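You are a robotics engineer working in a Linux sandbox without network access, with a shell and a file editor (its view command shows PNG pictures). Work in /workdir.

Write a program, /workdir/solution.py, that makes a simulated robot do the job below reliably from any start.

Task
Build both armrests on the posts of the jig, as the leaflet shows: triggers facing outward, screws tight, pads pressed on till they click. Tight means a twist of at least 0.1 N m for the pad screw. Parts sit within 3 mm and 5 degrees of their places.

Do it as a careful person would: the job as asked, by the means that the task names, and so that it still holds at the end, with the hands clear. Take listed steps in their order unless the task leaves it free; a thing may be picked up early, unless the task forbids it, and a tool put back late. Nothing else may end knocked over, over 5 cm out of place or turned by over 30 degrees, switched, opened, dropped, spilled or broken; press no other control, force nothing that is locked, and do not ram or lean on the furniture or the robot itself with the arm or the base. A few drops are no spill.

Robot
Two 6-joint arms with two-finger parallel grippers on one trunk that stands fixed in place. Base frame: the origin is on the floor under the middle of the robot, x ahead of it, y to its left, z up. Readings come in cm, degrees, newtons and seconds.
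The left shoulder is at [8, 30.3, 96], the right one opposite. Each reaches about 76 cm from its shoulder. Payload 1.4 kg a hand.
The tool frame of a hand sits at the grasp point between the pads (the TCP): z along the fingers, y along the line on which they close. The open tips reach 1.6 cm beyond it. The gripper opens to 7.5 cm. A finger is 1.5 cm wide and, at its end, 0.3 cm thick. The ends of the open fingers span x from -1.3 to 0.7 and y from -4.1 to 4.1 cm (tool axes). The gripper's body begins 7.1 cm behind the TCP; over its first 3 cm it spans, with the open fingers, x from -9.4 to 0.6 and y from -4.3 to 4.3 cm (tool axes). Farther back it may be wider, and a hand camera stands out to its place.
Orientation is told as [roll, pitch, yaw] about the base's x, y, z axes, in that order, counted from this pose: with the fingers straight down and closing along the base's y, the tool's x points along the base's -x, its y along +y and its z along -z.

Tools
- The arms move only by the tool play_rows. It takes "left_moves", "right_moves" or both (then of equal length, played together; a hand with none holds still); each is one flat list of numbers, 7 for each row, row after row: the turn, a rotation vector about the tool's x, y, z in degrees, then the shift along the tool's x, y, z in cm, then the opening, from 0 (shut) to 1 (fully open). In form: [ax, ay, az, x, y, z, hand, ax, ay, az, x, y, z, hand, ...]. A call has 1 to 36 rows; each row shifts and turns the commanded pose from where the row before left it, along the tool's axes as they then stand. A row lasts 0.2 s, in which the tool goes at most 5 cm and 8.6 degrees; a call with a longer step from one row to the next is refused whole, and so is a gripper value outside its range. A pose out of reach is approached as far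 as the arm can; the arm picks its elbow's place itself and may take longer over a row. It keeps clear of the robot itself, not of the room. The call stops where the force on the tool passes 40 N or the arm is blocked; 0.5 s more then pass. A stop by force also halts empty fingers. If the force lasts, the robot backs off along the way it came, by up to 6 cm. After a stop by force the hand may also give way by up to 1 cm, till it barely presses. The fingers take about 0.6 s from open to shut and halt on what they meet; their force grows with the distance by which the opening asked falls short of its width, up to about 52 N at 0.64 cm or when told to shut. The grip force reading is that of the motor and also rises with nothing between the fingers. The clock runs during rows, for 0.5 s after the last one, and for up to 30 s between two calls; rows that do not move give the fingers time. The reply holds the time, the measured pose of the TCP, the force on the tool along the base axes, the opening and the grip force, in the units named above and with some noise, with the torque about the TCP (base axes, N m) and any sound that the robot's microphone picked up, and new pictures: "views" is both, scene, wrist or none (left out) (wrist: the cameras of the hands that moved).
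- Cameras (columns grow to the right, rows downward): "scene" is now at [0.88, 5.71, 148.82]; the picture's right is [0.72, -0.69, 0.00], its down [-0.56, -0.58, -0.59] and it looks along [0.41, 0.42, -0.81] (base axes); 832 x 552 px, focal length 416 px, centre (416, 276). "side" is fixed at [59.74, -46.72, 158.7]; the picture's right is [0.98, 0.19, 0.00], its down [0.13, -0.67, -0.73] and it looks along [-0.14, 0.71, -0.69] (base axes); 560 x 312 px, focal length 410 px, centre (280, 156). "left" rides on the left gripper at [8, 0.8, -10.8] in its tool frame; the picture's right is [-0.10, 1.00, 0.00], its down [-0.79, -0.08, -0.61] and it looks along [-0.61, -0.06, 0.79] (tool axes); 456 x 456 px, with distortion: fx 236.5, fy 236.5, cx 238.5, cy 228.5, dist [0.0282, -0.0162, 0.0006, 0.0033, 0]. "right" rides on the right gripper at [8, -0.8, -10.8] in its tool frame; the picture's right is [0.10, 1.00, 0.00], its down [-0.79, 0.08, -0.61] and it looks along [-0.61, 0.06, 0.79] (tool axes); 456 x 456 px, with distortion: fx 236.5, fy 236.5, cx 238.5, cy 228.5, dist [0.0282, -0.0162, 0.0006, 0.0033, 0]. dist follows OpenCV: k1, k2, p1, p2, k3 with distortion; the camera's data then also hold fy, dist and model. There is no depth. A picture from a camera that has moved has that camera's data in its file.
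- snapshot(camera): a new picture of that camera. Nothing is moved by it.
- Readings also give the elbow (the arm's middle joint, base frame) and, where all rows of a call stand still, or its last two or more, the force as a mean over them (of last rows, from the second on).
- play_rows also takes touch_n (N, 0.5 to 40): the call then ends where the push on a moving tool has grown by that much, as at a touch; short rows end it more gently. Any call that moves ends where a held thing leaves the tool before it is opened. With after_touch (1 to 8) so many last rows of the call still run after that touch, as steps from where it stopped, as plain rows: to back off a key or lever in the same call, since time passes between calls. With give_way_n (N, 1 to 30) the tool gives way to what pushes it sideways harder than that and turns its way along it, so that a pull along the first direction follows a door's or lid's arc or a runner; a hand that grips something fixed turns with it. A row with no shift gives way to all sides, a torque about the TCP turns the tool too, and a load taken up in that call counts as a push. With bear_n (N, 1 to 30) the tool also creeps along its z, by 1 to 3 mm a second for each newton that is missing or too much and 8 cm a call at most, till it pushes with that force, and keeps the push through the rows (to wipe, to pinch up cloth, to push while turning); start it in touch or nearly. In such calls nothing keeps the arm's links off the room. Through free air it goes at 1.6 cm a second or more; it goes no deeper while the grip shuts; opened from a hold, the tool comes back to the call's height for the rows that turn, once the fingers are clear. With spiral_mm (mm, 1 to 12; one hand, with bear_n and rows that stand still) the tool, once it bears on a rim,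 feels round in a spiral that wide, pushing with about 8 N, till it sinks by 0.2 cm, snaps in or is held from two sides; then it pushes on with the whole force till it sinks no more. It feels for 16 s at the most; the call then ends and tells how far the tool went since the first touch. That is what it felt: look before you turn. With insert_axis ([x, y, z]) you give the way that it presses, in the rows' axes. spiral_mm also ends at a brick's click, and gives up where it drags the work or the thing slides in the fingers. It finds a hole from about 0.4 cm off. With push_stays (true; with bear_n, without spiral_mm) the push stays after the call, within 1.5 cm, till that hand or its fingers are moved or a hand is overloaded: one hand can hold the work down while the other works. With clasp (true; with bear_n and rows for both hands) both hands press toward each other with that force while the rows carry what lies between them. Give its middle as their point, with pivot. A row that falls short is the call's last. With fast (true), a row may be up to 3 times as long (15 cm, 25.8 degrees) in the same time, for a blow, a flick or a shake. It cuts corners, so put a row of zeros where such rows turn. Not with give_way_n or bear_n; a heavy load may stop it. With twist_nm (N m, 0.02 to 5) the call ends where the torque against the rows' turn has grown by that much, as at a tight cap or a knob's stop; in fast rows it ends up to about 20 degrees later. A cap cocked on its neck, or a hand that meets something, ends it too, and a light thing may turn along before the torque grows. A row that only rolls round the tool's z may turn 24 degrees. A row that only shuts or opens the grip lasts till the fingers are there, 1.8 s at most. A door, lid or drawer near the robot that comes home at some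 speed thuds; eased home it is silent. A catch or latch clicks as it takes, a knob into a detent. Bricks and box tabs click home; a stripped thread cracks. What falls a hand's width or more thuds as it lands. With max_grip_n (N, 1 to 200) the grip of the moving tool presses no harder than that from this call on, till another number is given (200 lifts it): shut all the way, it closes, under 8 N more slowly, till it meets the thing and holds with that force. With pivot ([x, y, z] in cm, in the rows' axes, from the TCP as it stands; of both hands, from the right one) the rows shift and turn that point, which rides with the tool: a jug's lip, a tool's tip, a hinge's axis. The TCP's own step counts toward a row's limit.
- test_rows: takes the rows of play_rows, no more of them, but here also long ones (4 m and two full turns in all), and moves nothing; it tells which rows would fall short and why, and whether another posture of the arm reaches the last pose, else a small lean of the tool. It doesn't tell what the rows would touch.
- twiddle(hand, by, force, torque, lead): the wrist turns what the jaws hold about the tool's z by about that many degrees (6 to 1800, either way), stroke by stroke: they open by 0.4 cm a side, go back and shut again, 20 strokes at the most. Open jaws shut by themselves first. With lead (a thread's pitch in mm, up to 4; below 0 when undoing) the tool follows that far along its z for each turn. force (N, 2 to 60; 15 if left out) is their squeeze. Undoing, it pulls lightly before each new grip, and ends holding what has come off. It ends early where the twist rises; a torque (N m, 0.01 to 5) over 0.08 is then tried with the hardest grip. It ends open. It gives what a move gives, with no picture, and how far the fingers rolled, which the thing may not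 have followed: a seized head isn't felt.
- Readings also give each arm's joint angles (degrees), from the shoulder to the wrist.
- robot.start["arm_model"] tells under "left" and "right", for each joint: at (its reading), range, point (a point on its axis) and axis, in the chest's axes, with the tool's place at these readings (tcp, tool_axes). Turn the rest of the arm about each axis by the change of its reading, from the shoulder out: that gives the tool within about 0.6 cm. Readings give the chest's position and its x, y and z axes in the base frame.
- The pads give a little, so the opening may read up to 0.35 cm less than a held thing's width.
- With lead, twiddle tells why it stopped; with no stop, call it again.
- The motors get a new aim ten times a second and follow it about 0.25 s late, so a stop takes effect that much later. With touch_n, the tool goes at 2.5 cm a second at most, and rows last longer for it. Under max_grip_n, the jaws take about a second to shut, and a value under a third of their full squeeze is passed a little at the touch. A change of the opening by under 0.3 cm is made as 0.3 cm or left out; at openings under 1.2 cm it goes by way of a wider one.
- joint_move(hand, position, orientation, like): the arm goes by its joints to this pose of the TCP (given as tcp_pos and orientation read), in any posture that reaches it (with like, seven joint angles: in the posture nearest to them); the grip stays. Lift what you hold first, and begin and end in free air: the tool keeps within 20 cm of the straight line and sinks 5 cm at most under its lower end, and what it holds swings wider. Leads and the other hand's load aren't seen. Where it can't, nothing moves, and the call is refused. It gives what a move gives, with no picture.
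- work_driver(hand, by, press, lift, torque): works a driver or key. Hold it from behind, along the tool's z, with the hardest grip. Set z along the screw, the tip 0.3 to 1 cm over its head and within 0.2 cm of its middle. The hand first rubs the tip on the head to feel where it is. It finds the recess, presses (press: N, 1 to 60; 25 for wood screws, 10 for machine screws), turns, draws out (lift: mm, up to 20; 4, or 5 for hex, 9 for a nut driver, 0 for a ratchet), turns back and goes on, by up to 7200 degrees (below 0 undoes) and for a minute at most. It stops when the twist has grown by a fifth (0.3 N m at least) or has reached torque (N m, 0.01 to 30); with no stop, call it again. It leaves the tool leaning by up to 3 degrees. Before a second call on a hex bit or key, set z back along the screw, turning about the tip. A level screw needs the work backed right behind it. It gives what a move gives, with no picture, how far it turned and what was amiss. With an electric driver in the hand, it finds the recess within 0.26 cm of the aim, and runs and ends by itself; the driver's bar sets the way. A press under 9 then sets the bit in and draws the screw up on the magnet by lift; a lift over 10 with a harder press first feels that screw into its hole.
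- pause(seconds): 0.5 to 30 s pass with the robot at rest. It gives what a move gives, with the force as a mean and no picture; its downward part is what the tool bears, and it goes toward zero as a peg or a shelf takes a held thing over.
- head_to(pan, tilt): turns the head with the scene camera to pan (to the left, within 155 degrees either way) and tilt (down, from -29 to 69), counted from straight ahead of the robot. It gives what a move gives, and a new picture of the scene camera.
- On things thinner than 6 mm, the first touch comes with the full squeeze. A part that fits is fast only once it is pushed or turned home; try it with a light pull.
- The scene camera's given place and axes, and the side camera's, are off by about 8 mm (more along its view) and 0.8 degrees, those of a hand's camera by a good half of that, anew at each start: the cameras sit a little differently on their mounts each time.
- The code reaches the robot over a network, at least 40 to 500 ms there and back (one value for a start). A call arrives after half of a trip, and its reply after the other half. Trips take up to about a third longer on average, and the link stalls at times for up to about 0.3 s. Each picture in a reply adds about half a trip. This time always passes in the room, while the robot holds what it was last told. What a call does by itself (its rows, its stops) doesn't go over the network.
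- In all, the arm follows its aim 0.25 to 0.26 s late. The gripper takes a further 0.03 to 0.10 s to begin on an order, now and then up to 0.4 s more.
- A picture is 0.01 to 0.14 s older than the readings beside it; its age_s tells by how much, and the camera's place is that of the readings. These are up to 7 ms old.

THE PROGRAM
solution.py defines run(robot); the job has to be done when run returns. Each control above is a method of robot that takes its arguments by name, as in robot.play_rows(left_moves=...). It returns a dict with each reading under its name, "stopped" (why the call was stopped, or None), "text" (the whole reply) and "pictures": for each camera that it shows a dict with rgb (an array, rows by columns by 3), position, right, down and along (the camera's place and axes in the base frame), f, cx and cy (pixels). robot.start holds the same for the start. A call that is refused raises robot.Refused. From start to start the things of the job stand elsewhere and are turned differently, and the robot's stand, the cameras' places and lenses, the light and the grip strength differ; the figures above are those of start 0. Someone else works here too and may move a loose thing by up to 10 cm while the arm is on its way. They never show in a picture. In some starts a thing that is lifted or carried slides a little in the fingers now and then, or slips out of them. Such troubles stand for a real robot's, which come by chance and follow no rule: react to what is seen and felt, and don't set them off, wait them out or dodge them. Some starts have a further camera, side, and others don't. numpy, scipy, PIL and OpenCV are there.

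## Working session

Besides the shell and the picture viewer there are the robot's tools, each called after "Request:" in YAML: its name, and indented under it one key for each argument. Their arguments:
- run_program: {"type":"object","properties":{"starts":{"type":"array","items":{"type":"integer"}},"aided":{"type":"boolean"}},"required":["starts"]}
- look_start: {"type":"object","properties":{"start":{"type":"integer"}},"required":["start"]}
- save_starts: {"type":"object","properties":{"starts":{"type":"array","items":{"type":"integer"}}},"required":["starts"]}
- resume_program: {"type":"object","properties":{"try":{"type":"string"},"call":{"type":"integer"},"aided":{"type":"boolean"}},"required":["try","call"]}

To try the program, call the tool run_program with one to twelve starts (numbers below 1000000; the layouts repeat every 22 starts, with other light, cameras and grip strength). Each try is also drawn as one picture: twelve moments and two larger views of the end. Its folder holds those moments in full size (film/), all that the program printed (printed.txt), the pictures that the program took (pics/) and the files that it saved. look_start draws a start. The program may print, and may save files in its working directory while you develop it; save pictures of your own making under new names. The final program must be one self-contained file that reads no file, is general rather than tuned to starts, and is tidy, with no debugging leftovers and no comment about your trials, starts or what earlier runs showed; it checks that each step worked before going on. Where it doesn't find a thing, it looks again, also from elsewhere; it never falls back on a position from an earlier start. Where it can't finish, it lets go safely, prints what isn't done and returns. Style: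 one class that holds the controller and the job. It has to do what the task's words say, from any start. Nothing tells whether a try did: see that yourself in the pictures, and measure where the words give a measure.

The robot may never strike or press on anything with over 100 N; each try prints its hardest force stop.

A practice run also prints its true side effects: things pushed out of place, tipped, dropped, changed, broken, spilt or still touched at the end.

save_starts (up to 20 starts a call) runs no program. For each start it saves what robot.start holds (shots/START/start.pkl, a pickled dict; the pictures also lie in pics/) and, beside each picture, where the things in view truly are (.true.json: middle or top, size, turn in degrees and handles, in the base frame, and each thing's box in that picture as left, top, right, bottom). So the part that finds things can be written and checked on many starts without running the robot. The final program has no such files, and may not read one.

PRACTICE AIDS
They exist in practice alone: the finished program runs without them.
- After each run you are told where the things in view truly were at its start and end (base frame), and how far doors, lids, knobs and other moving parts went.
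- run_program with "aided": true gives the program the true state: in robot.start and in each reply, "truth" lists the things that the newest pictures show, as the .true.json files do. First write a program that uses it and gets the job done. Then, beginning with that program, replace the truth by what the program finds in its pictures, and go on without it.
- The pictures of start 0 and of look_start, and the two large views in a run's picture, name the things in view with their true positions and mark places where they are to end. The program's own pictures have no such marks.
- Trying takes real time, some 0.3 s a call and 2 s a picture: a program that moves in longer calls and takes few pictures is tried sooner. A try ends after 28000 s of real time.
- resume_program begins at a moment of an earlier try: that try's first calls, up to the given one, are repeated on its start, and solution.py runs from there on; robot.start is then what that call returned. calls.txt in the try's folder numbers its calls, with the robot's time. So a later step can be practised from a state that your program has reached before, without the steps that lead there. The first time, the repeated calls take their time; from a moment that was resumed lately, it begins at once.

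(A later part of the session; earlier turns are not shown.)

Request:
run_program:
  starts: [23,24,25,27,28,30,31,33,35,38,40,43]
  aided: true

```text
start 23: the program ran to its end; ended at 2163 s after 796 calls; force stops 0; side effects: none; picture: runs/064_start23/film.png
truly, at the start (base frame, cm): arm column middle [64.3, 12.9, 78.2], turned -157.0 degrees; height trigger middle [50.9, 15.8, 74.8], turned 174.0 degrees; trigger spring middle [35.8, -6.5, 74.9], turned 57.0 degrees; pad plate middle [44.5, 26.0, 74.5], turned -63.0 degrees; arm column middle [32.7, -29.2, 78.2], turned 54.0 degrees; height trigger middle [35.0, 5.6, 74.8], turned 13.0 degrees; trigger spring middle [47.3, -16.8, 74.9], turned -21.0 degrees; pad plate middle [53.0, -24.6, 74.5], turned 108.0 degrees; pad screw middle [64.0, -23.2, 74.4], turned 13.0 degrees; pad screw middle [37.7, -15.6, 74.4], turned -73.0 degrees; arm pad middle [58.5, 40.8, 75.4], turned 92.0 degrees; pad screw middle [43.5, 13.0, 74.4], turned 89.0 degrees; pad screw middle [49.9, 11.4, 74.4], turned 55.0 degrees; arm pad middle [45.2, -41.6, 75.4], turned 79.0 degrees; electric cross screwdriver middle [70.0, -18.8, 89.9], turned -90.0 degrees; way bar (green end pushed in: it drives in; red: o middle [69.5, -18.8, 84.8], slid to 0.5 (shut -0.5, open 0.5)
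truly, at the end (base frame, cm): arm column middle [55.6, -10.0, 81.7], turned -90.0 degrees; height trigger middle [55.7, 5.3, 85.1], turned 89.0 degrees; pad plate middle [55.7, 3.9, 86.4], turned -89.0 degrees; arm column middle [55.6, 3.9, 81.7], turned 90.0 degrees; height trigger middle [55.6, -11.3, 85.1], turned -91.0 degrees; pad plate middle [55.5, -10.0, 86.4], turned 91.0 degrees; arm pad middle [55.7, 3.9, 87.3], turned 91.0 degrees; arm pad middle [55.5, -10.0, 87.3], turned 91.0 degrees
truly, parts that move: way bar (green end pushed in: it drives in; red: o slides from -5 (shut) to 5 (open) mm: 5 at the start, 5 to 5 on the way, 5 at the end; electric cross screwdriver shaft turns from 0 (shut) to 360 (open) degrees: 0 at the start, -9706.6 to 0 on the way, -9706.2 at the end
Setback while trying to mount a screw: the screw is not in the fingers

start 24: the program ran to its end; ended at 3847 s after 1528 calls; force stops 0; side effects: ar drivers power is still touched; picture: runs/064_start24/film.png
truly, at the start (base frame, cm): arm column middle [44.4, 17.4, 78.2], turned 140.0 degrees; height trigger middle [37.6, -0.9, 74.8], turned -13.0 degrees; pad plate middle [58.0, 16.3, 74.5], turned -92.0 degrees; arm column middle [57.2, -18.1, 78.2], turned -64.0 degrees; height trigger middle [45.3, -21.4, 74.8], turned -50.0 degrees; trigger spring middle [31.7, -7.5, 74.9], turned -93.0 degrees; pad plate middle [38.2, -22.4, 74.5], turned 1.0 degrees; pad screw middle [47.4, -2.3, 74.4], turned 169.0 degrees; pad screw middle [40.1, 7.8, 74.4], turned 124.0 degrees; arm pad middle [49.1, 39.5, 75.4], turned -34.0 degrees; pad screw middle [36.7, -12.5, 74.4], turned 52.0 degrees; arm pad middle [49.4, -39.5, 75.4], turned -98.0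 degrees; short gas lift middle [36.6, 71.5, 84.1], turned -90.0 degrees; cross screwdriver middle [55.5, 70.2, 84.1], turned -90.0 degrees; electric cross screwdriver middle [70.0, -18.8, 89.9], turned -90.0 degrees; way bar (green end pushed in: it drives in; red: o middle [69.5, -18.8, 84.8], slid to 0.5 (shut -0.5, open 0.5)
truly, at the end (base frame, cm): arm column middle [55.6, 4.0, 81.7], turned 91.0 degrees; height trigger middle [55.6, -11.4, 85.1], turned -90.0 degrees; trigger spring middle [55.6, 4.0, 85.8], turned -158.0 degrees; pad plate middle [40.8, 16.9, 74.5], turned 35.0 degrees; arm column middle [55.6, -10.0, 81.7], turned -90.0 degrees; height trigger middle [55.6, 5.3, 85.1], turned 91.0 degrees; trigger spring middle [55.5, -10.0, 85.8], turned -103.0 degrees; pad plate middle [55.4, -10.1, 86.4], turned -89.0 degrees; pad screw middle [52.0, 3.9, 86.3], turned 165.0 degrees; pad screw middle [59.2, -10.0, 86.3], turned 173.0 degrees; arm pad middle [49.1, 39.5, 75.4], turned -34.0 degrees; pad screw middle [50.4, -0.3, 75.9], turned 164.0 degrees; arm pad middle [49.4, -39.5, 75.4], turned -98.0 degrees; way bar (green end pushed in: it drives in; red: o middle [58.8, 3.7, 98.7], slid to 0.5 (shut -0.5, open 0.5); electric cross screwdriver middle [59.3, 4.0, 103.8], turned -60.0 degrees; electric cross screwdriver shaft middle [59.1, 3.9, 93.4], turned to -179940.2 degrees (shut 0.0, open 360.0)
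truly, parts that move: way bar (green end pushed in: it drives in; red: o slides from -5 (shut) to 5 (open) mm: 5 at the start, 5 to 5 on the way, 5 at the end; electric cross screwdriver shaft turns from 0 (shut) to 360 (open) degrees: 0 at the start, -179940 to 0.1 on the way, -179940 at the end
Setback while trying to mount a screw: the right arm was stopped: stopped in row 6 (right hand): the arm was blocked (hand on something outside); the commanded pose is now the measured one
Setback while trying to tighten the screws: a screw does not come tight
Setback while trying to tighten the screws: a screw does not come tight
Setback while trying to tighten the screws: a screw does not come tight
Setback while trying to tighten the screws: a screw does not come tight

start 25: the program ran to its end; ended at 2190 s after 783 calls; force stops 0; side effects: none; picture: runs/064_start25/film.png
truly, at the start (base frame, cm): arm column middle [31.4, 30.0, 78.2], turned 99.0 degrees; height trigger middle [39.4, 49.8, 74.8], turned -102.0 degrees; trigger spring middle [41.3, 59.1, 74.9], turned 144.0 degrees; pad plate middle [60.1, 50.8, 74.5], turned -80.0 degrees; arm column middle [33.5, 17.2, 78.2], turned 141.0 degrees; height trigger middle [65.3, 23.6, 74.8], turned 51.0 degrees; trigger spring middle [29.6, 9.9, 74.9], turned -179.0 degrees; pad plate middle [43.0, 0.1, 74.5], turned -105.0 degrees; pad screw middle [34.9, 37.9, 74.4], turned -18.0 degrees; pad screw middle [45.7, 17.0, 74.4], turned 114.0 degrees; arm pad middle [55.6, 61.6, 75.4], turned -110.0 degrees; pad screw middle [37.9, 44.1, 74.4], turned 150.0 degrees; pad screw middle [58.6, 10.6, 74.4], turned 130.0 degrees; arm pad middle [43.6, -9.9, 75.4], turned -101.0 degrees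; edge strip middle [54.1, -19.0, 74.4], turned -90.0 degrees; back slat middle [55.6, -24.0, 75.4], turned 0.0 degrees
truly, at the end (base frame, cm): arm column middle [55.6, 20.0, 81.7], turned -90.0 degrees; height trigger middle [55.6, 18.6, 85.1], turned -90.0 degrees; trigger spring middle [55.6, 34.0, 85.8], turned 107.0 degrees; pad plate middle [55.8, 20.0, 86.4], turned -90.0 degrees; arm column middle [55.6, 34.0, 81.7], turned 90.0 degrees; height trigger middle [55.6, 35.4, 85.1], turned 90.0 degrees; pad plate middle [55.6, 34.0, 86.4], turned -89.0 degrees; arm pad middle [55.8, 20.0, 87.3], turned -90.0 degrees; arm pad middle [55.6, 34.0, 87.3], turned -89.0 degrees
truly, parts that move: way bar (green end pushed in: it drives in; red: o slides from -5 (shut) to 5 (open) mm: 5 at the start, 5 to 5 on the way, 5 at the end; electric cross screwdriver shaft turns from 0 (shut) to 360 (open) degrees: 0 at the start, -9646.2 to 0 on the way, -9646 at the end

start 27: the program ran to its end; ended at 2143 s after 901 calls; force stops 0; side effects: none; picture: runs/064_start27/film.png
truly, at the start (base frame, cm): arm column middle [62.7, 13.8, 78.2], turned -138.0 degrees; height trigger middle [36.3, -14.2, 74.8], turned 18.0 degrees; trigger spring middle [51.9, 10.8, 74.9], turned -79.0 degrees; pad plate middle [57.0, 24.2, 74.5], turned -91.0 degrees; arm column middle [65.3, -2.9, 78.2], turned 135.0 degrees; height trigger middle [33.1, 9.4, 74.8], turned 13.0 degrees; trigger spring middle [35.9, -2.9, 74.9], turned 17.0 degrees; pad plate middle [42.1, -26.4, 74.5], turned -65.0 degrees; pad screw middle [44.3, 17.0, 74.4], turned -82.0 degrees; pad screw middle [56.4, -26.9, 74.4], turned -128.0 degrees; arm pad middle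 [44.7, 39.8, 75.4], turned -38.0 degrees; pad screw middle [49.8, -18.3, 74.4], turned 1.0 degrees; pad screw middle [46.5, -6.1, 74.4], turned -131.0 degrees; arm pad middle [63.1, -43.1, 75.4], turned -90.0 degrees; electric cross screwdriver middle [70.0, -18.8, 89.9], turned -90.0 degrees; way bar (green end pushed in: it drives in; red: o middle [69.5, -18.8, 84.8], slid to 0.5 (shut -0.5, open 0.5)
truly, at the end (base frame, cm): arm column middle [55.6, -10.0, 81.7], turned -90.0 degrees; pad plate middle [55.5, 3.8, 86.4], turned -91.0 degrees; arm column middle [55.6, 3.9, 81.7], turned 90.0 degrees; height trigger middle [55.6, 5.3, 85.1], turned 91.0 degrees; pad plate middle [55.5, -10.0, 86.4], turned -90.0 degrees; arm pad middle [55.5, 3.8, 87.3], turned -91.0 degrees; arm pad middle [55.5, -10.0, 87.3], turned -90.0 degrees
truly, parts that move: way bar (green end pushed in: it drives in; red: o slides from -5 (shut) to 5 (open) mm: 5 at the start, 5 to 5 on the way, 5 at the end; electric cross screwdriver shaft turns from 0 (shut) to 360 (open) degrees: 0 at the start, -9618.8 to 0.3 on the way, -9618.7 at the end

start 28: the program ran to its end; ended at 1992 s after 601 calls; force stops 0; side effects: none; picture: runs/064_start28/film.png
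truly, at the start (base frame, cm): arm column middle [35.5, 24.4, 78.2], turned 167.0 degrees; height trigger middle [39.1, 35.4, 74.8], turned 81.0 degrees; trigger spring middle [46.3, 16.9, 74.9], turned -45.0 degrees; pad plate middle [50.2, 33.0, 74.5], turned -87.0 degrees; arm column middle [58.3, -11.7, 78.2], turned 118.0 degrees; height trigger middle [35.2, 2.7, 74.8], turned 127.0 degrees; trigger spring middle [46.6, 12.4, 74.9], turned -155.0 degrees; pad plate middle [57.7, -20.0, 74.5], turned -88.0 degrees; pad screw middle [53.0, 30.0, 74.4], turned -96.0 degrees; pad screw middle [65.2, 6.2, 74.4], turned -87.0 degrees; arm pad middle [55.3, 49.2, 75.4], turned -12.0 degrees; pad screw middle [32.2, -3.9, 74.4], turned 156.0 degrees; pad screw middle [43.3, 23.3, 74.4], turned -52.0 degrees; arm pad middle [55.6, -32.0, 75.4], turned -93.0 degrees; edge strip middle [54.1, -39.0, 74.4], turned -90.0 degrees; back slat middle [55.6, -44.0, 75.4], turned 0.0 degrees
truly, at the end (base frame, cm): arm column middle [55.6, 13.9, 81.7], turned 90.0 degrees; trigger spring middle [55.3, 13.9, 86.4], turned -96.0 degrees; pad plate middle [63.5, 13.3, 80.6], turned -90.0 degrees; arm column middle [55.6, -0.1, 81.7], turned -90.0 degrees; height trigger middle [55.6, 15.3, 85.1], turned 90.0 degrees; pad plate middle [55.6, -0.1, 86.4], turned -91.0 degrees; pad screw middle [52.0, 0.0, 86.3], turned 116.0 degrees; pad screw middle [62.8, 5.0, 74.4], turned -8.0 degrees; arm pad middle [55.3, 49.2, 75.4], turned -12.0 degrees; pad screw middle [59.2, -0.1, 86.3], turned 164.0 degrees; pad screw middle [58.8, 14.0, 86.3], turned -164.0 degrees; arm pad middle [55.6, -32.0, 75.4], turned -93.0 degrees; way bar (green end pushed in: it drives in; red: o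 middle [69.5, -8.8, 84.8], slid to 0.5 (shut -0.5, open 0.5); electric cross screwdriver middle [70.0, -8.8, 89.9], turned -90.0 degrees; electric cross screwdriver shaft middle [70.1, -8.8, 79.5], turned to 0.0 degrees (shut 0.0, open 360.0); cross screwdriver middle [70.0, -17.3, 84.1], turned -90.0 degrees
truly, parts that move: way bar (green end pushed in: it drives in; red: o slides from -5 (shut) to 5 (open) mm: 5 at the start, 5 to 5 on the way, 5 at the end; electric cross screwdriver shaft turns from 0 (shut) to 360 (open) degrees: 0 at the start, 0 to 0 on the way, 0 at the end
Setback while trying to mount a column: the screw is not in the fingers
Setback while trying to mount a column: the left arm was stopped: out of reach
Setback while trying to mount a plate: the plate is not in the fingers
Setback while trying to mount a screw: no grasp brings the screw to its place
Setback while trying to mount a screw: no grasp brings the screw to its place
Setback while trying to mount a screw: no grasp brings the screw to its place
Setback while trying to mount a screw: the screw is no longer where it was
Setback while trying to mount a screw: no grasp brings the screw to its place

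start 30: the program ran to its end; ended at 1891 s after 767 calls; force stops 0; side effects: none; picture: runs/064_start30/film.png
truly, at the start (base frame, cm): arm column middle [61.5, 14.3, 78.2], turned -82.0 degrees; height trigger middle [39.0, 16.9, 74.8], turned -23.0 degrees; trigger spring middle [47.3, -1.1, 74.9], turned 13.0 degrees; pad plate middle [57.9, 21.8, 74.5], turned -87.0 degrees; arm column middle [42.1, -23.2, 78.2], turned -10.0 degrees; height trigger middle [28.2, -13.4, 74.8], turned 84.0 degrees; trigger spring middle [30.5, -20.9, 74.9], turned -39.0 degrees; pad plate middle [55.9, -25.6, 74.5], turned -97.0 degrees; pad screw middle [46.1, 16.1, 74.4], turned 157.0 degrees; pad screw middle [53.8, 15.6, 74.4], turned 154.0 degrees; arm pad middle [38.0, 29.9, 75.4], turned -58.0 degrees; pad screw middle [35.7, 9.8, 74.4], turned 95.0 degrees; pad screw middle [31.0, -3.3, 74.4], turned 87.0 degrees; arm pad middle [48.5, -41.8, 75.4], turned -92.0 degrees
truly, at the end (base frame, cm): arm column middle [55.6, -10.0, 81.7], turned -90.0 degrees; height trigger middle [55.6, -11.3, 85.1], turned -91.0 degrees; pad plate middle [55.6, 3.8, 86.4], turned -91.0 degrees; arm column middle [55.6, 3.9, 81.7], turned 90.0 degrees; height trigger middle [55.6, 5.3, 85.1], turned 90.0 degrees; pad plate middle [55.5, -9.9, 86.4], turned -89.0 degrees; arm pad middle [55.6, 3.8, 87.3], turned -91.0 degrees; arm pad middle [55.5, -9.9, 87.3], turned -89.0 degrees
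truly, parts that move: way bar (green end pushed in: it drives in; red: o slides from -5 (shut) to 5 (open) mm: 5 at the start, 5 to 5 on the way, 5 at the end; electric cross screwdriver shaft turns from 0 (shut) to 360 (open) degrees: 0 at the start, -9668.1 to 0 on the way, -9668.1 at the end

start 31: the program ran to its end; ended at 2430 s after 836 calls; force stops 0; side effects: none; picture: runs/064_start31/film.png
truly, at the start (base frame, cm): arm column middle [70.9, -0.5, 78.2], turned -41.0 degrees; height trigger middle [36.9, 3.6, 74.8], turned 39.0 degrees; trigger spring middle [58.3, 12.1, 74.9], turned -57.0 degrees; pad plate middle [48.7, 19.0, 74.5], turned -79.0 degrees; arm column middle [41.2, -24.3, 78.2], turned -21.0 degrees; height trigger middle [41.5, -6.8, 74.8], turned 42.0 degrees; trigger spring middle [53.8, -26.0, 74.9], turned -51.0 degrees; pad plate middle [56.6, -32.9, 74.5], turned -108.0 degrees; pad screw middle [69.7, 13.3, 74.4], turned -72.0 degrees; pad screw middle [47.1, 5.2, 74.4], turned 96.0 degrees; arm pad middle [47.8, 36.8, 75.4], turned 132.0 degrees; pad screw middle [56.9, -33.8, 74.5], turned 11.0 degrees; pad screw middle [49.8, 7.3, 74.4], turned 117.0 degrees; arm pad middle [46.7, -42.5, 75.4], turned 91.0 degrees
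truly, at the end (base frame, cm): arm column middle [60.6, -1.0, 81.7], turned 90.0 degrees; height trigger middle [60.6, -16.3, 85.1], turned -90.0 degrees; pad plate middle [60.7, -1.1, 86.4], turned -91.0 degrees; arm column middle [60.6, -15.0, 81.7], turned -90.0 degrees; height trigger middle [60.6, 0.3, 85.1], turned 90.0 degrees; pad plate middle [60.6, -14.9, 86.4], turned -90.0 degrees; arm pad middle [60.7, -1.1, 87.3], turned 89.0 degrees; arm pad middle [60.6, -14.9, 87.3], turned 90.0 degrees
truly, parts that move: way bar (green end pushed in: it drives in; red: o slides from -5 (shut) to 5 (open) mm: 5 at the start, 5 to 5 on the way, 5 at the end; electric cross screwdriver shaft turns from 0 (shut) to 360 (open) degrees: 0 at the start, -9694.8 to 0.7 on the way, -9694.8 at the end

start 33: the program ran to its end; ended at 4846 s after 882 calls; force stops 0; side effects: none; picture: runs/064_start33/film.png
truly, at the start (base frame, cm): arm column middle [30.5, 14.5, 78.2], turned -87.0 degrees; height trigger middle [35.4, -8.6, 74.8], turned 32.0 degrees; trigger spring middle [44.3, 18.2, 74.9], turned -117.0 degrees; pad plate middle [55.4, 16.4, 74.5], turned -62.0 degrees; arm column middle [57.6, -20.6, 78.2], turned 26.0 degrees; height trigger middle [40.6, -22.8, 74.8], turned 124.0 degrees; trigger spring middle [46.1, -10.8, 74.9], turned 54.0 degrees; pad plate middle [49.5, -33.1, 74.5], turned -90.0 degrees; pad screw middle [58.6, 17.6, 74.6], turned 81.0 degrees; pad screw middle [36.6, -4.3, 74.4], turned -126.0 degrees; arm pad middle [47.0, 39.1, 75.4], turned 86.0 degrees; pad screw middle [39.1, 10.0, 74.4], turned 18.0 degrees; pad screw middle [47.4, -0.5, 74.4], turned 137.0 degrees; arm pad middle [46.8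, -42.3, 75.4], turned 90.0 degrees; electric cross screwdriver middle [70.0, -18.8, 89.9], turned -90.0 degrees; way bar (green end pushed in: it drives in; red: o middle [69.5, -18.8, 84.8], slid to 0.5 (shut -0.5, open 0.5)
truly, at the end (base frame, cm): arm column middle [29.9, 8.4, 75.8], turned -14.0 degrees; height trigger middle [35.4, -8.6, 74.8], turned 32.0 degrees; trigger spring middle [44.3, 18.2, 74.9], turned -117.0 degrees; pad plate middle [55.4, 16.4, 74.5], turned -62.0 degrees; arm column middle [55.6, 4.0, 81.7], turned 90.0 degrees; height trigger middle [40.6, -22.8, 74.8], turned 124.0 degrees; trigger spring middle [46.1, -10.8, 74.9], turned 54.0 degrees; pad plate middle [49.5, -33.1, 74.5], turned -90.0 degrees; pad screw middle [58.6, 17.6, 74.6], turned 81.0 degrees; arm pad middle [47.0, 39.1, 75.4], turned 86.0 degrees; pad screw middle [40.5, 10.4, 74.4], turned 114.0 degrees; pad screw middle [27.6, 5.0, 74.4], turned 111.0 degrees; arm pad middle [46.8, -42.3, 75.4], turned 90.0 degrees; leaflet middle [78.0, 19.0, 87.3], turned -84.0 degrees
truly, parts that move: way bar (green end pushed in: it drives in; red: o slides from -5 (shut) to 5 (open) mm: 5 at the start, 5 to 5 on the way, 5 at the end; electric cross screwdriver shaft turns from 0 (shut) to 360 (open) degrees: 0 at the start, 0 to 0 on the way, 0 at the end
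Setback while trying to mount a column: the column is not in the fingers
Setback while trying to mount a column: no column was found
Setback while trying to mount a column: no column was found
Setback while trying to find the parts: the left arm was stopped: out of reach
Setback while trying to mount a column: no column was found
Setback while trying to mount a column: no column was found
Setback while trying to mount a column: no column was found
Setback while trying to mount a column: no column was found

start 35: the program ran to its end; ended at 2022 s after 741 calls; force stops 0; side effects: none; picture: runs/064_start35/film.png
truly, at the start (base frame, cm): arm column middle [32.8, 16.0, 78.2], turned -30.0 degrees; height trigger middle [45.2, 38.1, 74.8], turned -15.0 degrees; trigger spring middle [53.3, 23.8, 74.9], turned -158.0 degrees; pad plate middle [42.1, 26.2, 74.5], turned -80.0 degrees; arm column middle [54.3, -9.3, 78.2], turned 112.0 degrees; height trigger middle [40.7, -6.6, 74.8], turned -25.0 degrees; trigger spring middle [45.8, -11.3, 74.9], turned -42.0 degrees; pad plate middle [53.6, -18.6, 74.5], turned -85.0 degrees; pad screw middle [63.1, -11.2, 74.4], turned -58.0 degrees; pad screw middle [34.0, -5.7, 74.4], turned 55.0 degrees; arm pad middle [54.3, 48.9, 75.4], turned 174.0 degrees; pad screw middle [36.6, 25.9, 74.7], turned -101.0 degrees; pad screw middle [47.4, 6.3, 74.4], turned 83.0 degrees; arm pad middle [48.7, -28.5, 75.4], turned -96.0 degrees; edge strip middle [54.1, -39.0, 74.4], turned -90.0 degrees; back slat middle [55.6, -44.0, 75.4], turned 0.0 degrees
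truly, at the end (base frame, cm): arm column middle [55.6, 14.0, 81.7], turned 90.0 degrees; height trigger middle [55.6, -1.4, 85.1], turned -90.0 degrees; pad plate middle [55.6, 14.0, 86.4], turned -88.0 degrees; arm column middle [55.6, 0.0, 81.7], turned -90.0 degrees; height trigger middle [55.6, 15.3, 85.1], turned 89.0 degrees; trigger spring middle [55.6, -0.1, 85.8], turned -60.0 degrees; pad plate middle [55.5, -0.1, 86.4], turned -90.0 degrees; pad screw middle [59.2, 0.0, 85.7], turned 45.0 degrees; arm pad middle [55.6, 14.0, 87.3], turned 92.0 degrees; arm pad middle [55.5, -0.1, 87.3], turned -90.0 degrees
truly, parts that move: way bar (green end pushed in: it drives in; red: o slides from -5 (shut) to 5 (open) mm: 5 at the start, 5 to 5 on the way, 5 at the end; electric cross screwdriver shaft turns from 0 (shut) to 360 (open) degrees: 0 at the start, -9593.4 to 0 on the way, -9593.4 at the end
Setback while trying to mount a screw: the screw is not in the fingers

start 38: the program ran to its end; ended at 809 s after 206 calls; force stops 0; side effects: none; picture: runs/064_start38/film.png
truly, at the start (base frame, cm): arm column middle [54.6, 29.1, 78.2], turned -65.0 degrees; height trigger middle [37.9, -3.2, 74.8], turned -99.0 degrees; trigger spring middle [33.1, 7.7, 74.9], turned 142.0 degrees; pad plate middle [38.0, 29.5, 74.5], turned 90.0 degrees; arm column middle [66.0, -0.7, 78.2], turned -72.0 degrees; height trigger middle [28.5, -21.0, 74.8], turned -66.0 degrees; trigger spring middle [46.3, -16.2, 74.9], turned 79.0 degrees; pad plate middle [55.8, -21.5, 74.5], turned -85.0 degrees; pad screw middle [32.4, -10.8, 74.4], turned 143.0 degrees; pad screw middle [58.2, -9.5, 74.4], turned 109.0 degrees; arm pad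 middle [59.0, 38.5, 75.4], turned -83.0 degrees; pad screw middle [43.0, -9.4, 74.4], turned 149.0 degrees; pad screw middle [42.7, 18.9, 74.4], turned 155.0 degrees; arm pad middle [60.8, -30.0, 75.4], turned 87.0 degrees; edge strip middle [54.1, -39.0, 74.4], turned -90.0 degrees; back slat middle [55.6, -44.0, 75.4], turned 0.0 degrees
truly, at the end (base frame, cm): arm column middle [55.6, 0.0, 81.7], turned -90.0 degrees; height trigger middle [55.6, -1.3, 85.1], turned -90.0 degrees; trigger spring middle [33.1, 7.7, 74.9], turned 142.0 degrees; pad plate middle [38.0, 29.5, 74.5], turned 90.0 degrees; arm column middle [55.6, 14.0, 81.7], turned 90.0 degrees; height trigger middle [19.6, -23.9, 74.8], turned -73.0 degrees; trigger spring middle [46.3, -16.2, 74.9], turned 79.0 degrees; pad plate middle [55.8, -21.5, 74.5], turned -85.0 degrees; pad screw middle [32.4, -10.8, 74.4], turned 143.0 degrees; arm pad middle [59.0, 38.5, 75.4], turned -83.0 degrees; pad screw middle [43.0, -9.4, 74.4], turned 149.0 degrees; pad screw middle [42.7, 18.9, 74.4], turned 155.0 degrees; arm pad middle [60.8, -30.0, 75.4], turned 87.0 degrees; edge strip middle [54.1, -39.0, 74.4], turned -90.0 degrees; back slat middle [55.6, -44.0, 75.4], turned 0.0 degrees; back slat middle [55.6, -49.0, 75.4], turned 0.0 degrees
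truly, parts that move: way bar (green end pushed in: it drives in; red: o slides from -5 (shut) to 5 (open) mm: 5 at the start, 5 to 5 on the way, 5 at the end; electric cross screwdriver shaft turns from 0 (shut) to 360 (open) degrees: 0 at the start, 0 to 0 on the way, -0 at the end
Setback while trying to mount a column: the column is no longer where it was
Setback while trying to mount a trigger: the trigger is not in the fingers
Setback while trying to mount a trigger: no grasp brings the trigger to its place
Setback while trying to mount a trigger: no grasp brings the trigger to its place
Setback while trying to mount a trigger: no grasp brings the trigger to its place
Setback while trying to mount a trigger: no grasp brings the trigger to its place
Setback while trying to mount a trigger: no grasp brings the trigger to its place
Setback while trying to mount a trigger: no grasp brings the trigger to its place

start 40: the program ran to its end; ended at 2590 s after 741 calls; force stops 0; side effects: none; picture: runs/064_start40/film.png
truly, at the start (base frame, cm): arm column middle [42.8, 54.7, 78.2], turned -59.0 degrees; height trigger middle [27.1, 40.0, 74.8], turned 83.0 degrees; trigger spring middle [24.6, 48.5, 74.9], turned -162.0 degrees; pad plate middle [35.4, 57.8, 74.5], turned -49.0 degrees; arm column middle [61.9, 29.3, 78.2], turned -139.0 degrees; height trigger middle [51.9, 12.4, 74.8], turned 131.0 degrees; pad plate middle [67.9, 17.9, 74.5], turned -40.0 degrees; pad screw middle [55.4, 46.5, 74.4], turned 69.0 degrees; arm pad middle [19.0, 68.9, 75.4], turned 148.0 degrees; pad screw middle [20.8, 33.7, 74.4], turned 34.0 degrees; pad screw middle [52.1, 6.1, 74.4], turned 134.0 degrees; arm pad middle [64.1, -0.5,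 75.4], turned -57.0 degrees; electric cross screwdriver middle [69.8, 36.2, 89.9], turned -45.0 degrees; leaflet middle [49.6, 74.4, 87.3], turned -41.0 degrees; way bar (green end pushed in: it drives in; red: o middle [69.5, 35.9, 84.8], slid to 0.5 (shut -0.5, open 0.5)
truly, at the end (base frame, cm): arm column middle [53.4, 32.2, 81.7], turned -45.0 degrees; height trigger middle [54.4, 31.3, 85.1], turned -45.0 degrees; pad plate middle [43.4, 42.0, 86.4], turned -44.0 degrees; arm column middle [43.5, 42.1, 81.7], turned 136.0 degrees; height trigger middle [42.6, 43.1, 85.1], turned 136.0 degrees; pad plate middle [53.4, 32.3, 86.4], turned -43.0 degrees; pad screw middle [72.4, 27.9, 74.4], turned 85.0 degrees; arm pad middle [19.0, 68.9, 75.4], turned 148.0 degrees; arm pad middle [64.1, -0.5, 75.4], turned -57.0 degrees; cross screwdriver middle [75.8, 30.2, 84.1], turned -45.0 degrees; electric cross screwdriver middle [69.8, 36.2, 89.9], turned -45.0 degrees; edge strip middle [80.0, 3.6, 74.4], turned -45.0 degrees; back slat middle [84.6, 1.1, 75.4], turned 45.0 degrees; back slat middle [88.1, -2.4, 75.4], turned 45.0 degrees; back slat middle [91.6, -5.9, 75.4], turned 45.0 degrees; back slat middle [95.2, -9.5, 75.4], turned 45.0 degrees
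truly, parts that move: way bar (green end pushed in: it drives in; red: o slides from -5 (shut) to 5 (open) mm: 5 at the start, 5 to 5 on the way, 5 at the end; electric cross screwdriver shaft turns from 0 (shut) to 360 (open) degrees: 0 at the start, 0 to 0 on the way, -0 at the end
Setback while trying to mount a plate: the plate is not in the fingers
Setback while trying to mount a screw: no grasp brings the screw to its place
Setback while trying to mount a screw: the screw is no longer where it was
Setback while trying to mount a screw: the screw is not in the fingers
Setback while trying to mount a screw: no grasp brings the screw to its place
Setback while trying to mount a screw: no grasp brings the screw to its place
Setback while trying to mount a screw: no grasp brings the screw to its place
Setback while trying to mount a screw: no grasp brings the screw to its place

start 43: the program ran to its end; ended at 5030 s after 1254 calls; force stops 0; side effects: none; picture: runs/064_start43/film.png
truly, at the start (base frame, cm): arm column middle [32.5, 24.0, 78.2], turned 176.0 degrees; height trigger middle [40.8, 31.3, 74.8], turned -73.0 degrees; trigger spring middle [50.9, 33.9, 74.9], turned 138.0 degrees; pad plate middle [49.3, 42.0, 74.5], turned -87.0 degrees; arm column middle [58.8, -3.2, 78.2], turned -113.0 degrees; height trigger middle [35.0, 9.9, 74.8], turned -79.0 degrees; trigger spring middle [50.5, -2.1, 74.9], turned -106.0 degrees; pad plate middle [36.6, -17.3, 74.5], turned -168.0 degrees; pad screw middle [28.9, 35.7, 74.4], turned 45.0 degrees; pad screw middle [65.4, 16.9, 74.4], turned 120.0 degrees; arm pad middle [39.7, 60.0, 75.4], turned -169.0 degrees; pad screw middle [63.7, 20.2, 74.4], turned -100.0 degrees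; pad screw middle [47.2, -8.5, 74.4], turned 124.0 degrees; arm pad middle [60.7, -21.3, 75.4], turned -78.0 degrees; back slat middle [55.6, -39.0, 75.4], turned 0.0 degrees; back slat middle [55.6, -44.0, 75.4], turned 0.0 degrees
truly, at the end (base frame, cm): arm column middle [55.6, 23.9, 81.7], turned 90.0 degrees; height trigger middle [55.6, 25.3, 85.1], turned 90.0 degrees; trigger spring middle [55.6, 24.0, 85.8], turned 122.0 degrees; pad plate middle [55.6, 24.0, 86.4], turned -89.0 degrees; arm column middle [55.6, 10.0, 81.7], turned -89.0 degrees; height trigger middle [55.6, 8.6, 85.1], turned -89.0 degrees; pad plate middle [55.5, 9.9, 86.4], turned -89.0 degrees; pad screw middle [59.2, 10.0, 85.7], turned -7.0 degrees; arm pad middle [55.6, 24.0, 87.3], turned 90.0 degrees; arm pad middle [55.5, 8.5, 87.4], turned -88.0 degrees; edge strip middle [54.1, -29.0, 74.4], turned -90.0 degrees; back slat middle [55.6, -34.0, 75.4], turned 0.0 degrees; back slat middle [55.6, -39.0, 75.4], turned 0.0 degrees; back slat middle [55.6, -44.0, 75.4], turned 0.0 degrees; back slat middle [55.6, -49.0, 75.4], turned 0.0 degrees
truly, parts that move: way bar (green end pushed in: it drives in; red: o slides from -5 (shut) to 5 (open) mm: 5 at the start, 5 to 5 on the way, 5 at the end; electric cross screwdriver shaft turns from 0 (shut) to 360 (open) degrees: 0 at the start, -9631.5 to 0 on the way, -9631.5 at the end
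Setback while trying to mount a column: the column is not in the fingers
Setback while trying to mount a pad: the pad is no longer where it was
Setback while trying to mount a pad: no pad was found
Setback while trying to mount a pad: no pad was found
Setback while trying to mount a pad: no pad was found
```

```bash
cd /workdir && python3 sm.py 064 | cut -c1-420 | grep -v "^ *$" | awk '!s[substr($0,9)]++'; timeout 500 python3 slips.py 64 | tr '|' '\n'
```

```text
064_23: inv43 coR1/28 co> coR1/28 trR1/30 tr> trL3/52 spR1/22 spL1/26 plL1/33(@314 0.73 0.06 -0.01) plR1/32 scR1/30 scL1/25(@407 0.68 0.23 0.64) sc>~ 
   !!417 the screw is not in the fingers
   sc>~ sc> scL1/34(@494 0.62 0.25 0.62) r scL1/38 T1 T1 T1 T1 paL1/25 snap@752 paR1/25 snap@793 DONE @796 t=2163 real=2372 cpu=215
064_24: inv34 coL1/27 coR2/41 trR2/28 tr> trL1/29 spR1/21(@208 0.96 0.13 0.01) r r r r spL2/45 plL1/41 plR1/32 r scL1/39 sc> sc>~ stop@394(6 (right hand): the arm was blocked (hand on something ) 
   !!394 the right arm was stopped: stopped in row 6 (right hand): the arm was blocked (hand on som
   sc> scR1/33 sc> N@454 N@457 scR1/36 scL1/29 stop@629(1 (right hand): the arm was blocked; the commanded pose) stop@672(1 (right hand): the arm was blocked; the commanded pose) 
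   !!693 a screw does not come tight
   stop@823(1 (right hand): the arm was blocked; the commanded pose) stop@886(1 (right hand): the arm was blocked; the commanded pose) stop@887(2 (right hand): the arm was blocked; the commanded pose) 
   stop@999(1 (right hand): the arm was blocked; the commanded pose) stop@1000(2 (right hand): the arm was blocked; the commanded pose) stop@1003(1 (right hand): the arm was blocked; the commanded pose) stop@1006(1 (right hand): the arm was blocked; the commanded pose) stop@1043(1 (right hand): the arm was blocked; the commanded pose) stop@1048(1 (right hand): the arm was blocked; the commanded pose) stop@1087(1 (rig
   !!1108 a screw does not come tight
   stop@1202(1 (right hand): the arm was blocked; the commanded pose) stop@1203(2 (right hand): the arm was blocked; the commanded pose) stop@1212(1 (right hand): the arm was blocked; the commanded pose) stop@1297(1 (right hand): the arm was blocked; the commanded pose) stop@1300(1 (right hand): the arm was blocked; the commanded pose) stop@1372(1 (right hand): the arm was blocked; the commanded pose) stop@1373(2 (ri
   stop@1503(1 (right hand): the arm was blocked; the commanded pose) stop@1504(2 (right hand): the arm was blocked; the commanded pose) HALTED @1528 t=3847 real=4505 cpu=350
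064_25: inv36 G tr>~ coL1/30 co> coL1/28 trL1/25 trL2/45 spL1/25 spL1/39(@273 0.96 0.15 0.05) plL1/35 plL1/26 sc> scL1/36(@392 0.76 0.30 0.61) scL1/42 sc>~ scL1/32(@494 0.69 0.34 0.85) scL1/29 T1 T1 T1 T1 paL1/27(@708 0.93 0.26 0.16) snap@718 paL2/45(@767 0.98 0.23 0.19) snap@780 DONE @783 t=2190 real=2347 cpu=169
064_27: inv32 G sc> co> coR1/25 coR1/35 tr>~ trR4/75 trL3/71 spL1/28 spR1/24 plL1/37 plR1/35 scR1/33 scL1/35 sc> r scL1/48 r r r scL2/73 T1 T1 T1 T1 paL1/26(@843 0.90 0.30 0.17) snap@847 paR1/30 snap@898 DONE @901 t=2143 real=2417 cpu=218
064_28: inv35 G sc>~ stop@41(2 (left hand): the held thing left the tool; the comman) 
   !!42 the screw is not in the fingers
   N@42 coL2/32 co> 
   !!144 the left arm was stopped: out of reach
   coL1/29 trL3/62 tr> trR1/28 spL1/32 spL1/29 stop@375(5 (left hand): the held thing left the tool; the comman) 
   !!375 the plate is not in the fingers
   plR1/31 plL1/35 r r scL1/32(@480 0.74 0.22 0.73) r scR1/29 sc> 
   !!529 no grasp brings the screw to its place
   scR1/32 
   sc>~ 
   !!579 the screw is no longer where it was
   HALTED @601 t=1991 real=1843 cpu=262
064_30: inv35 coL1/41 coL1/35 tr> trR2/47 trL4/66 spL1/30 spR1/32 plL1/27(@345 0.87 0.13 -0.07) plR1/33 scL1/27 r scL1/27(@438 0.71 0.26 0.65) sc> r scL1/25(@483 0.79 0.26 0.65) scR1/34 stop@556(1 (right hand): the arm was blocked; the commanded pose) T1 T1 T1 T1 paL1/28(@718 0.99 0.30 0.10) snap@727 paR1/27(@758 0.96 0.26 0.11) snap@764 DONE @767 t=1891 real=2030 cpu=175
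064_31: inv79 coR1/27 co>~ coL1/33 trR2/44 trL1/26 spR1/22(@259 0.89 0.12 0.08) spL1/34 plL1/30(@327 0.81 0.12 -0.01) pl> tip@339 plR1/30 sc> sc>~ scL1/35 sc>~ scR1/35 r scR1/23 sc> scR1/36 stop@623(1 (right hand): the arm was blocked; the commanded pose) T1 T1 T1 T1 paL1/27(@777 0.90 0.21 0.15) stop@784(6 (right hand): the arm was blocked (hand on something ) stop@787(6 (right hand): the arm was blocked (hand on som
064_33: inv35 G sc> co> coR1/27 co> 
   !!117 the column is not in the fingers
   !!245 no column was found
   HALTED @882 t=4846 real=3518 cpu=463
064_35: inv39 G sc> co> coL1/28 coR1/33 trL1/29 trL1/28 spL1/25 spR1/36 pl> tip@273 plR1/23 plL1/25 scL1/28 sc> stop@375(29 (right hand): the held thing left the tool; the comm) 
   scL1/24(@404 0.64 0.34 0.86) scL1/39(@446 0.60 0.22 0.65) scR1/43 stop@531(1 (right hand): the arm was blocked; the commanded pose) stop@532(2 (right hand): the arm was blocked; the commanded pose) T2 stop@561(1 (right hand): the arm was blocked; the commanded pose) T1 stop@586(1 (right hand): the arm was blocked; the commanded pose) T1 T1 paL1/27 snap@690 paR1/27(@721 0.97 0.25 0.14) snap@737 DONE @741 t=2022 rea
064_38: inv36 coL2/35 co>~ 
   !!76 the column is no longer where it was
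   co>~ N@95 coL1/25 tr> 
   !!137 the trigger is not in the fingers
   trR3/48 
   !!191 no grasp brings the trigger to its place
   HALTED @206 t=808 real=727 cpu=117
064_40: inv65 G sc>~ coL1/27 co> coL1/29 tr>~ trL3/48 tr> trL1/34 r spL1/35 spL1/28 plL1/37 pl>~ 
   plL3/63 
   sc> sc>~ 
   N@490 sc>~ 
   scL1/44 scL1/38 
   HALTED @741 t=2590 real=2246 cpu=347
064_43: inv35 G sc>~ G sc> stop@73(4 (left hand): the held thing left the tool; the comman) 
   !!73 the column is not in the fingers
   coL1/38 coL1/29 trL2/32 tr> trL1/29 spL1/26 spL1/47 plL1/34 plL1/45(@386 0.93 0.14 0.00) sc> sc> r scL1/31(@450 0.81 0.23 0.68) scL1/35 scL1/36(@527 0.69 0.21 0.70) scL1/48 T1 T1 T1 T1 paL1/30 snap@776 paR1/28(@808 0.31 0.35 0.57) paR0/31(@811 0.46 0.23 0.72) paR0/34(@814 0.50 0.10 0.81) 
   !!816 the pad is no longer where it was
   N@876 
   !!924 no pad was found
   !!1043 no pad was found
   N@1045 N@1057 
   !!1165 no pad was found
   HALTED @1254 t=5030 real=4505 cpu=512
12 064_28 None +0calls t=0.0 moved 0 z=76 
 064_28 plate +2calls t=6.0 moved 19 z=91 
 064_35 screw +2calls t=10.6 moved 46 z=79 
 064_43 column +2calls t=5.3 moved 9 z=89
```

```bash
cd /workdir && awk '$1>368 && $1<470' runs/064_start24/notes.txt | grep -v "settle\|probe \|measured\|hover\|stock\|CHECKP" | cut -c1-250 | head -50; cat hv.sh mo.py
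```

```text
370 rubbed [0.02 -0.03 1.12] [0.00 0.00] [-0.04 0.00 0.68]
370 down [-0.04 0.00 0.68]
374 inspected [18 0.67 8.00 0.88] [-0.01 -0.15 0.03 -1.87 -2.15 -0.27]
374 INSERTED screw 0.73 [0.19 0.71]
374   truth col(55.6 4.0 81.7 y90 t0) tri(55.6 -11.4 85.1 y-90 t0) spr(55.5 4.0 85.8 y-162 t0) pla(55.5 4.1 86.4 y-88 t0) col(55.6 -10.0 81.7 y-90 t0) tri(55.5 5.3 85.1 y91 t0) spr(55.5 -10.0 85.8 y-103 t0) pla(55.5 -10.0 86.4 y-90 t0) scr(59.2 4.0 8
376 MOVE screw [41 8.83] left 6.19 None False [33 37 110 15 100 28] [54 54 76 29 93 9.66]
377 pre-grasp [0.92 0.88] [-0.02 -0.11 0.00] [0.00 0.01 0.01 -0.00 0.00 -0.01]
381 gripped [-0.05 -0.01 0.04 -0.01 -0.19 -0.04] 0.97 26.30
387   truth col(55.6 4.0 81.7 y90 t0) tri(55.6 -11.4 85.1 y-90 t0) spr(55.5 4.0 85.8 y-162 t0) pla(55.5 4.1 86.4 y-88 t0) col(55.6 -10.0 81.7 y-90 t0) tri(55.5 5.3 85.1 y91 t0) spr(55.5 -10.0 85.8 y-103 t0) pla(55.5 -10.0 86.4 y-90 t0) scr(59.2 4.0 8
388 MOVE screw [48 -1.03] right 8.23 None True [43 60 68 50 99 -104] [18 33 122 35 89 1.71]
391 pre-grasp [0.69 0.69] [0.05 -0.12 -0.00] [-0.00 -0.00 -0.01 0.00 0.00 -0.01]
394   truth col(55.6 4.0 81.7 y90 t0) tri(55.6 -11.4 85.1 y-90 t0) spr(55.6 4.0 85.9 y-163 t0) pla(55.8 4.1 86.5 y-90 t0) col(55.6 -10.0 81.7 y-90 t0) tri(55.6 5.3 85.1 y91 t0) spr(55.5 -10.0 85.8 y-103 t0) pla(55.5 -10.0 86.4 y-90 t0)
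402   truth col(55.6 4.0 81.7 y90 t0) tri(55.6 -11.4 85.1 y-90 t0) col(55.6 -10.0 81.7 y-90 t0) tri(55.7 5.4 85.1 y90 t0) spr(55.5 -10.0 85.8 y-103 t0) pla(55.5 -10.0 86.4 y-90 t0)
403 MOVE screw [58 -25] right 6.59 None False [10 59 68 36 115 55] [28 15 150 -6.90 68 -44]
404 pre-grasp [0.88 0.88] [0.13 0.04 0.00] [0.02 -0.01 0.03 0.00 0.01 0.00]
410 gripped [0.04 -0.01 0.07 0.43 0.42 -0.08] 0.97 27.60
417   truth col(55.6 4.0 81.7 y90 t0) tri(55.6 -11.4 85.1 y-90 t0) col(55.6 -10.0 81.7 y-90 t0) tri(55.7 5.4 85.1 y90 t0) spr(55.5 -10.0 85.8 y-103 t0) pla(55.5 -10.0 86.4 y-90 t0)
418 MOVE screw [36 -10] right 3.28 (-1, 3.6) False [13 58 87 56 59 53] [25 44 76 21 105 18]
419 pre-grasp [0.95 0.95] [-0.09 -0.09 -0.00] [0.01 0.01 -0.02 -0.01 0.01 0.01]
431 gripped [-0.08 -0.01 0.07 0.15 -0.07 -0.19] 0.97 26.40
447 probed [0.08 -0.08 0.73] [0.02 -0.09]
447 down [0.08 -0.08 0.73]
451 inspected [18 0.72 9.00 0.89] [0.02 -0.07 -0.02 -2.45 0.38 -0.40]
451 INSERTED screw 0.78 [0.12 0.66]
451   truth col(55.6 4.0 81.7 y90 t0) tri(55.6 -11.3 85.1 y-91 t0) spr(55.6 4.0 85.8 y-165 t0) col(55.6 -10.0 81.7 y-91 t0) tri(55.7 5.4 85.1 y90 t0) spr(55.6 -10.0 85.8 y-106 t0) pla(55.5 -10.1 86.4 y-90 t0) scr(59.2 -10.0 86.3 y165 t0)
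454 MOVE screw [48 -1.18] left 8.22 None False [47 69 52 58 107 -93] [33 27 137 26 104 -55]
454 NARROW right [51 54 67 45 108 -70] [-115 12 72 62 90 0.00]
457 NARROW left [-115 12 72 62 90 0.08] [47 66 50 63 107 -93]
460 pre-grasp [0.67 0.67] [-0.12 0.08 0.00] [0.00 0.01 0.01 -0.00 -0.00 -0.00]
465 gripped [-0.05 -0.01 0.06 0.29 0.14 -0.05] 0.97 29.30
#!/bin/bash
# hv.sh run from to
awk -v a=$2 -v b=$3 '$1>=a && $1<=b' runs/$1/notes.txt | grep -E "^[0-9]+ (hover|probed|down|laid|bit|pad |gripped|run)" | sed -E 's/ hover//; s/(-?)0\./\1./g' | awk '{printf "%s; ", $0} /probed|laid|bit|pad|down|grip|run/ {printf "\n"}'
import sys,glob,cv2
from vis0 import tile
# mo.py cols size run:call ...
F=[f for a in sys.argv[3:] for f in sorted(glob.glob('runs/%s/o%03d_*.jpg'%(a.split(':')[0].replace('_','_start'),int(a.split(':')[1]))))]
tile([cv2.resize(cv2.imread(f),(int(sys.argv[2]),)*2,interpolation=cv2.INTER_AREA) for f in F],int(sys.argv[1]),labels=[f.split('/')[1][9:]+' '+f.split('/')[-1][1:-4] for f in F])
import shutil;shutil.copy('v/a.png','v/b.png')
```

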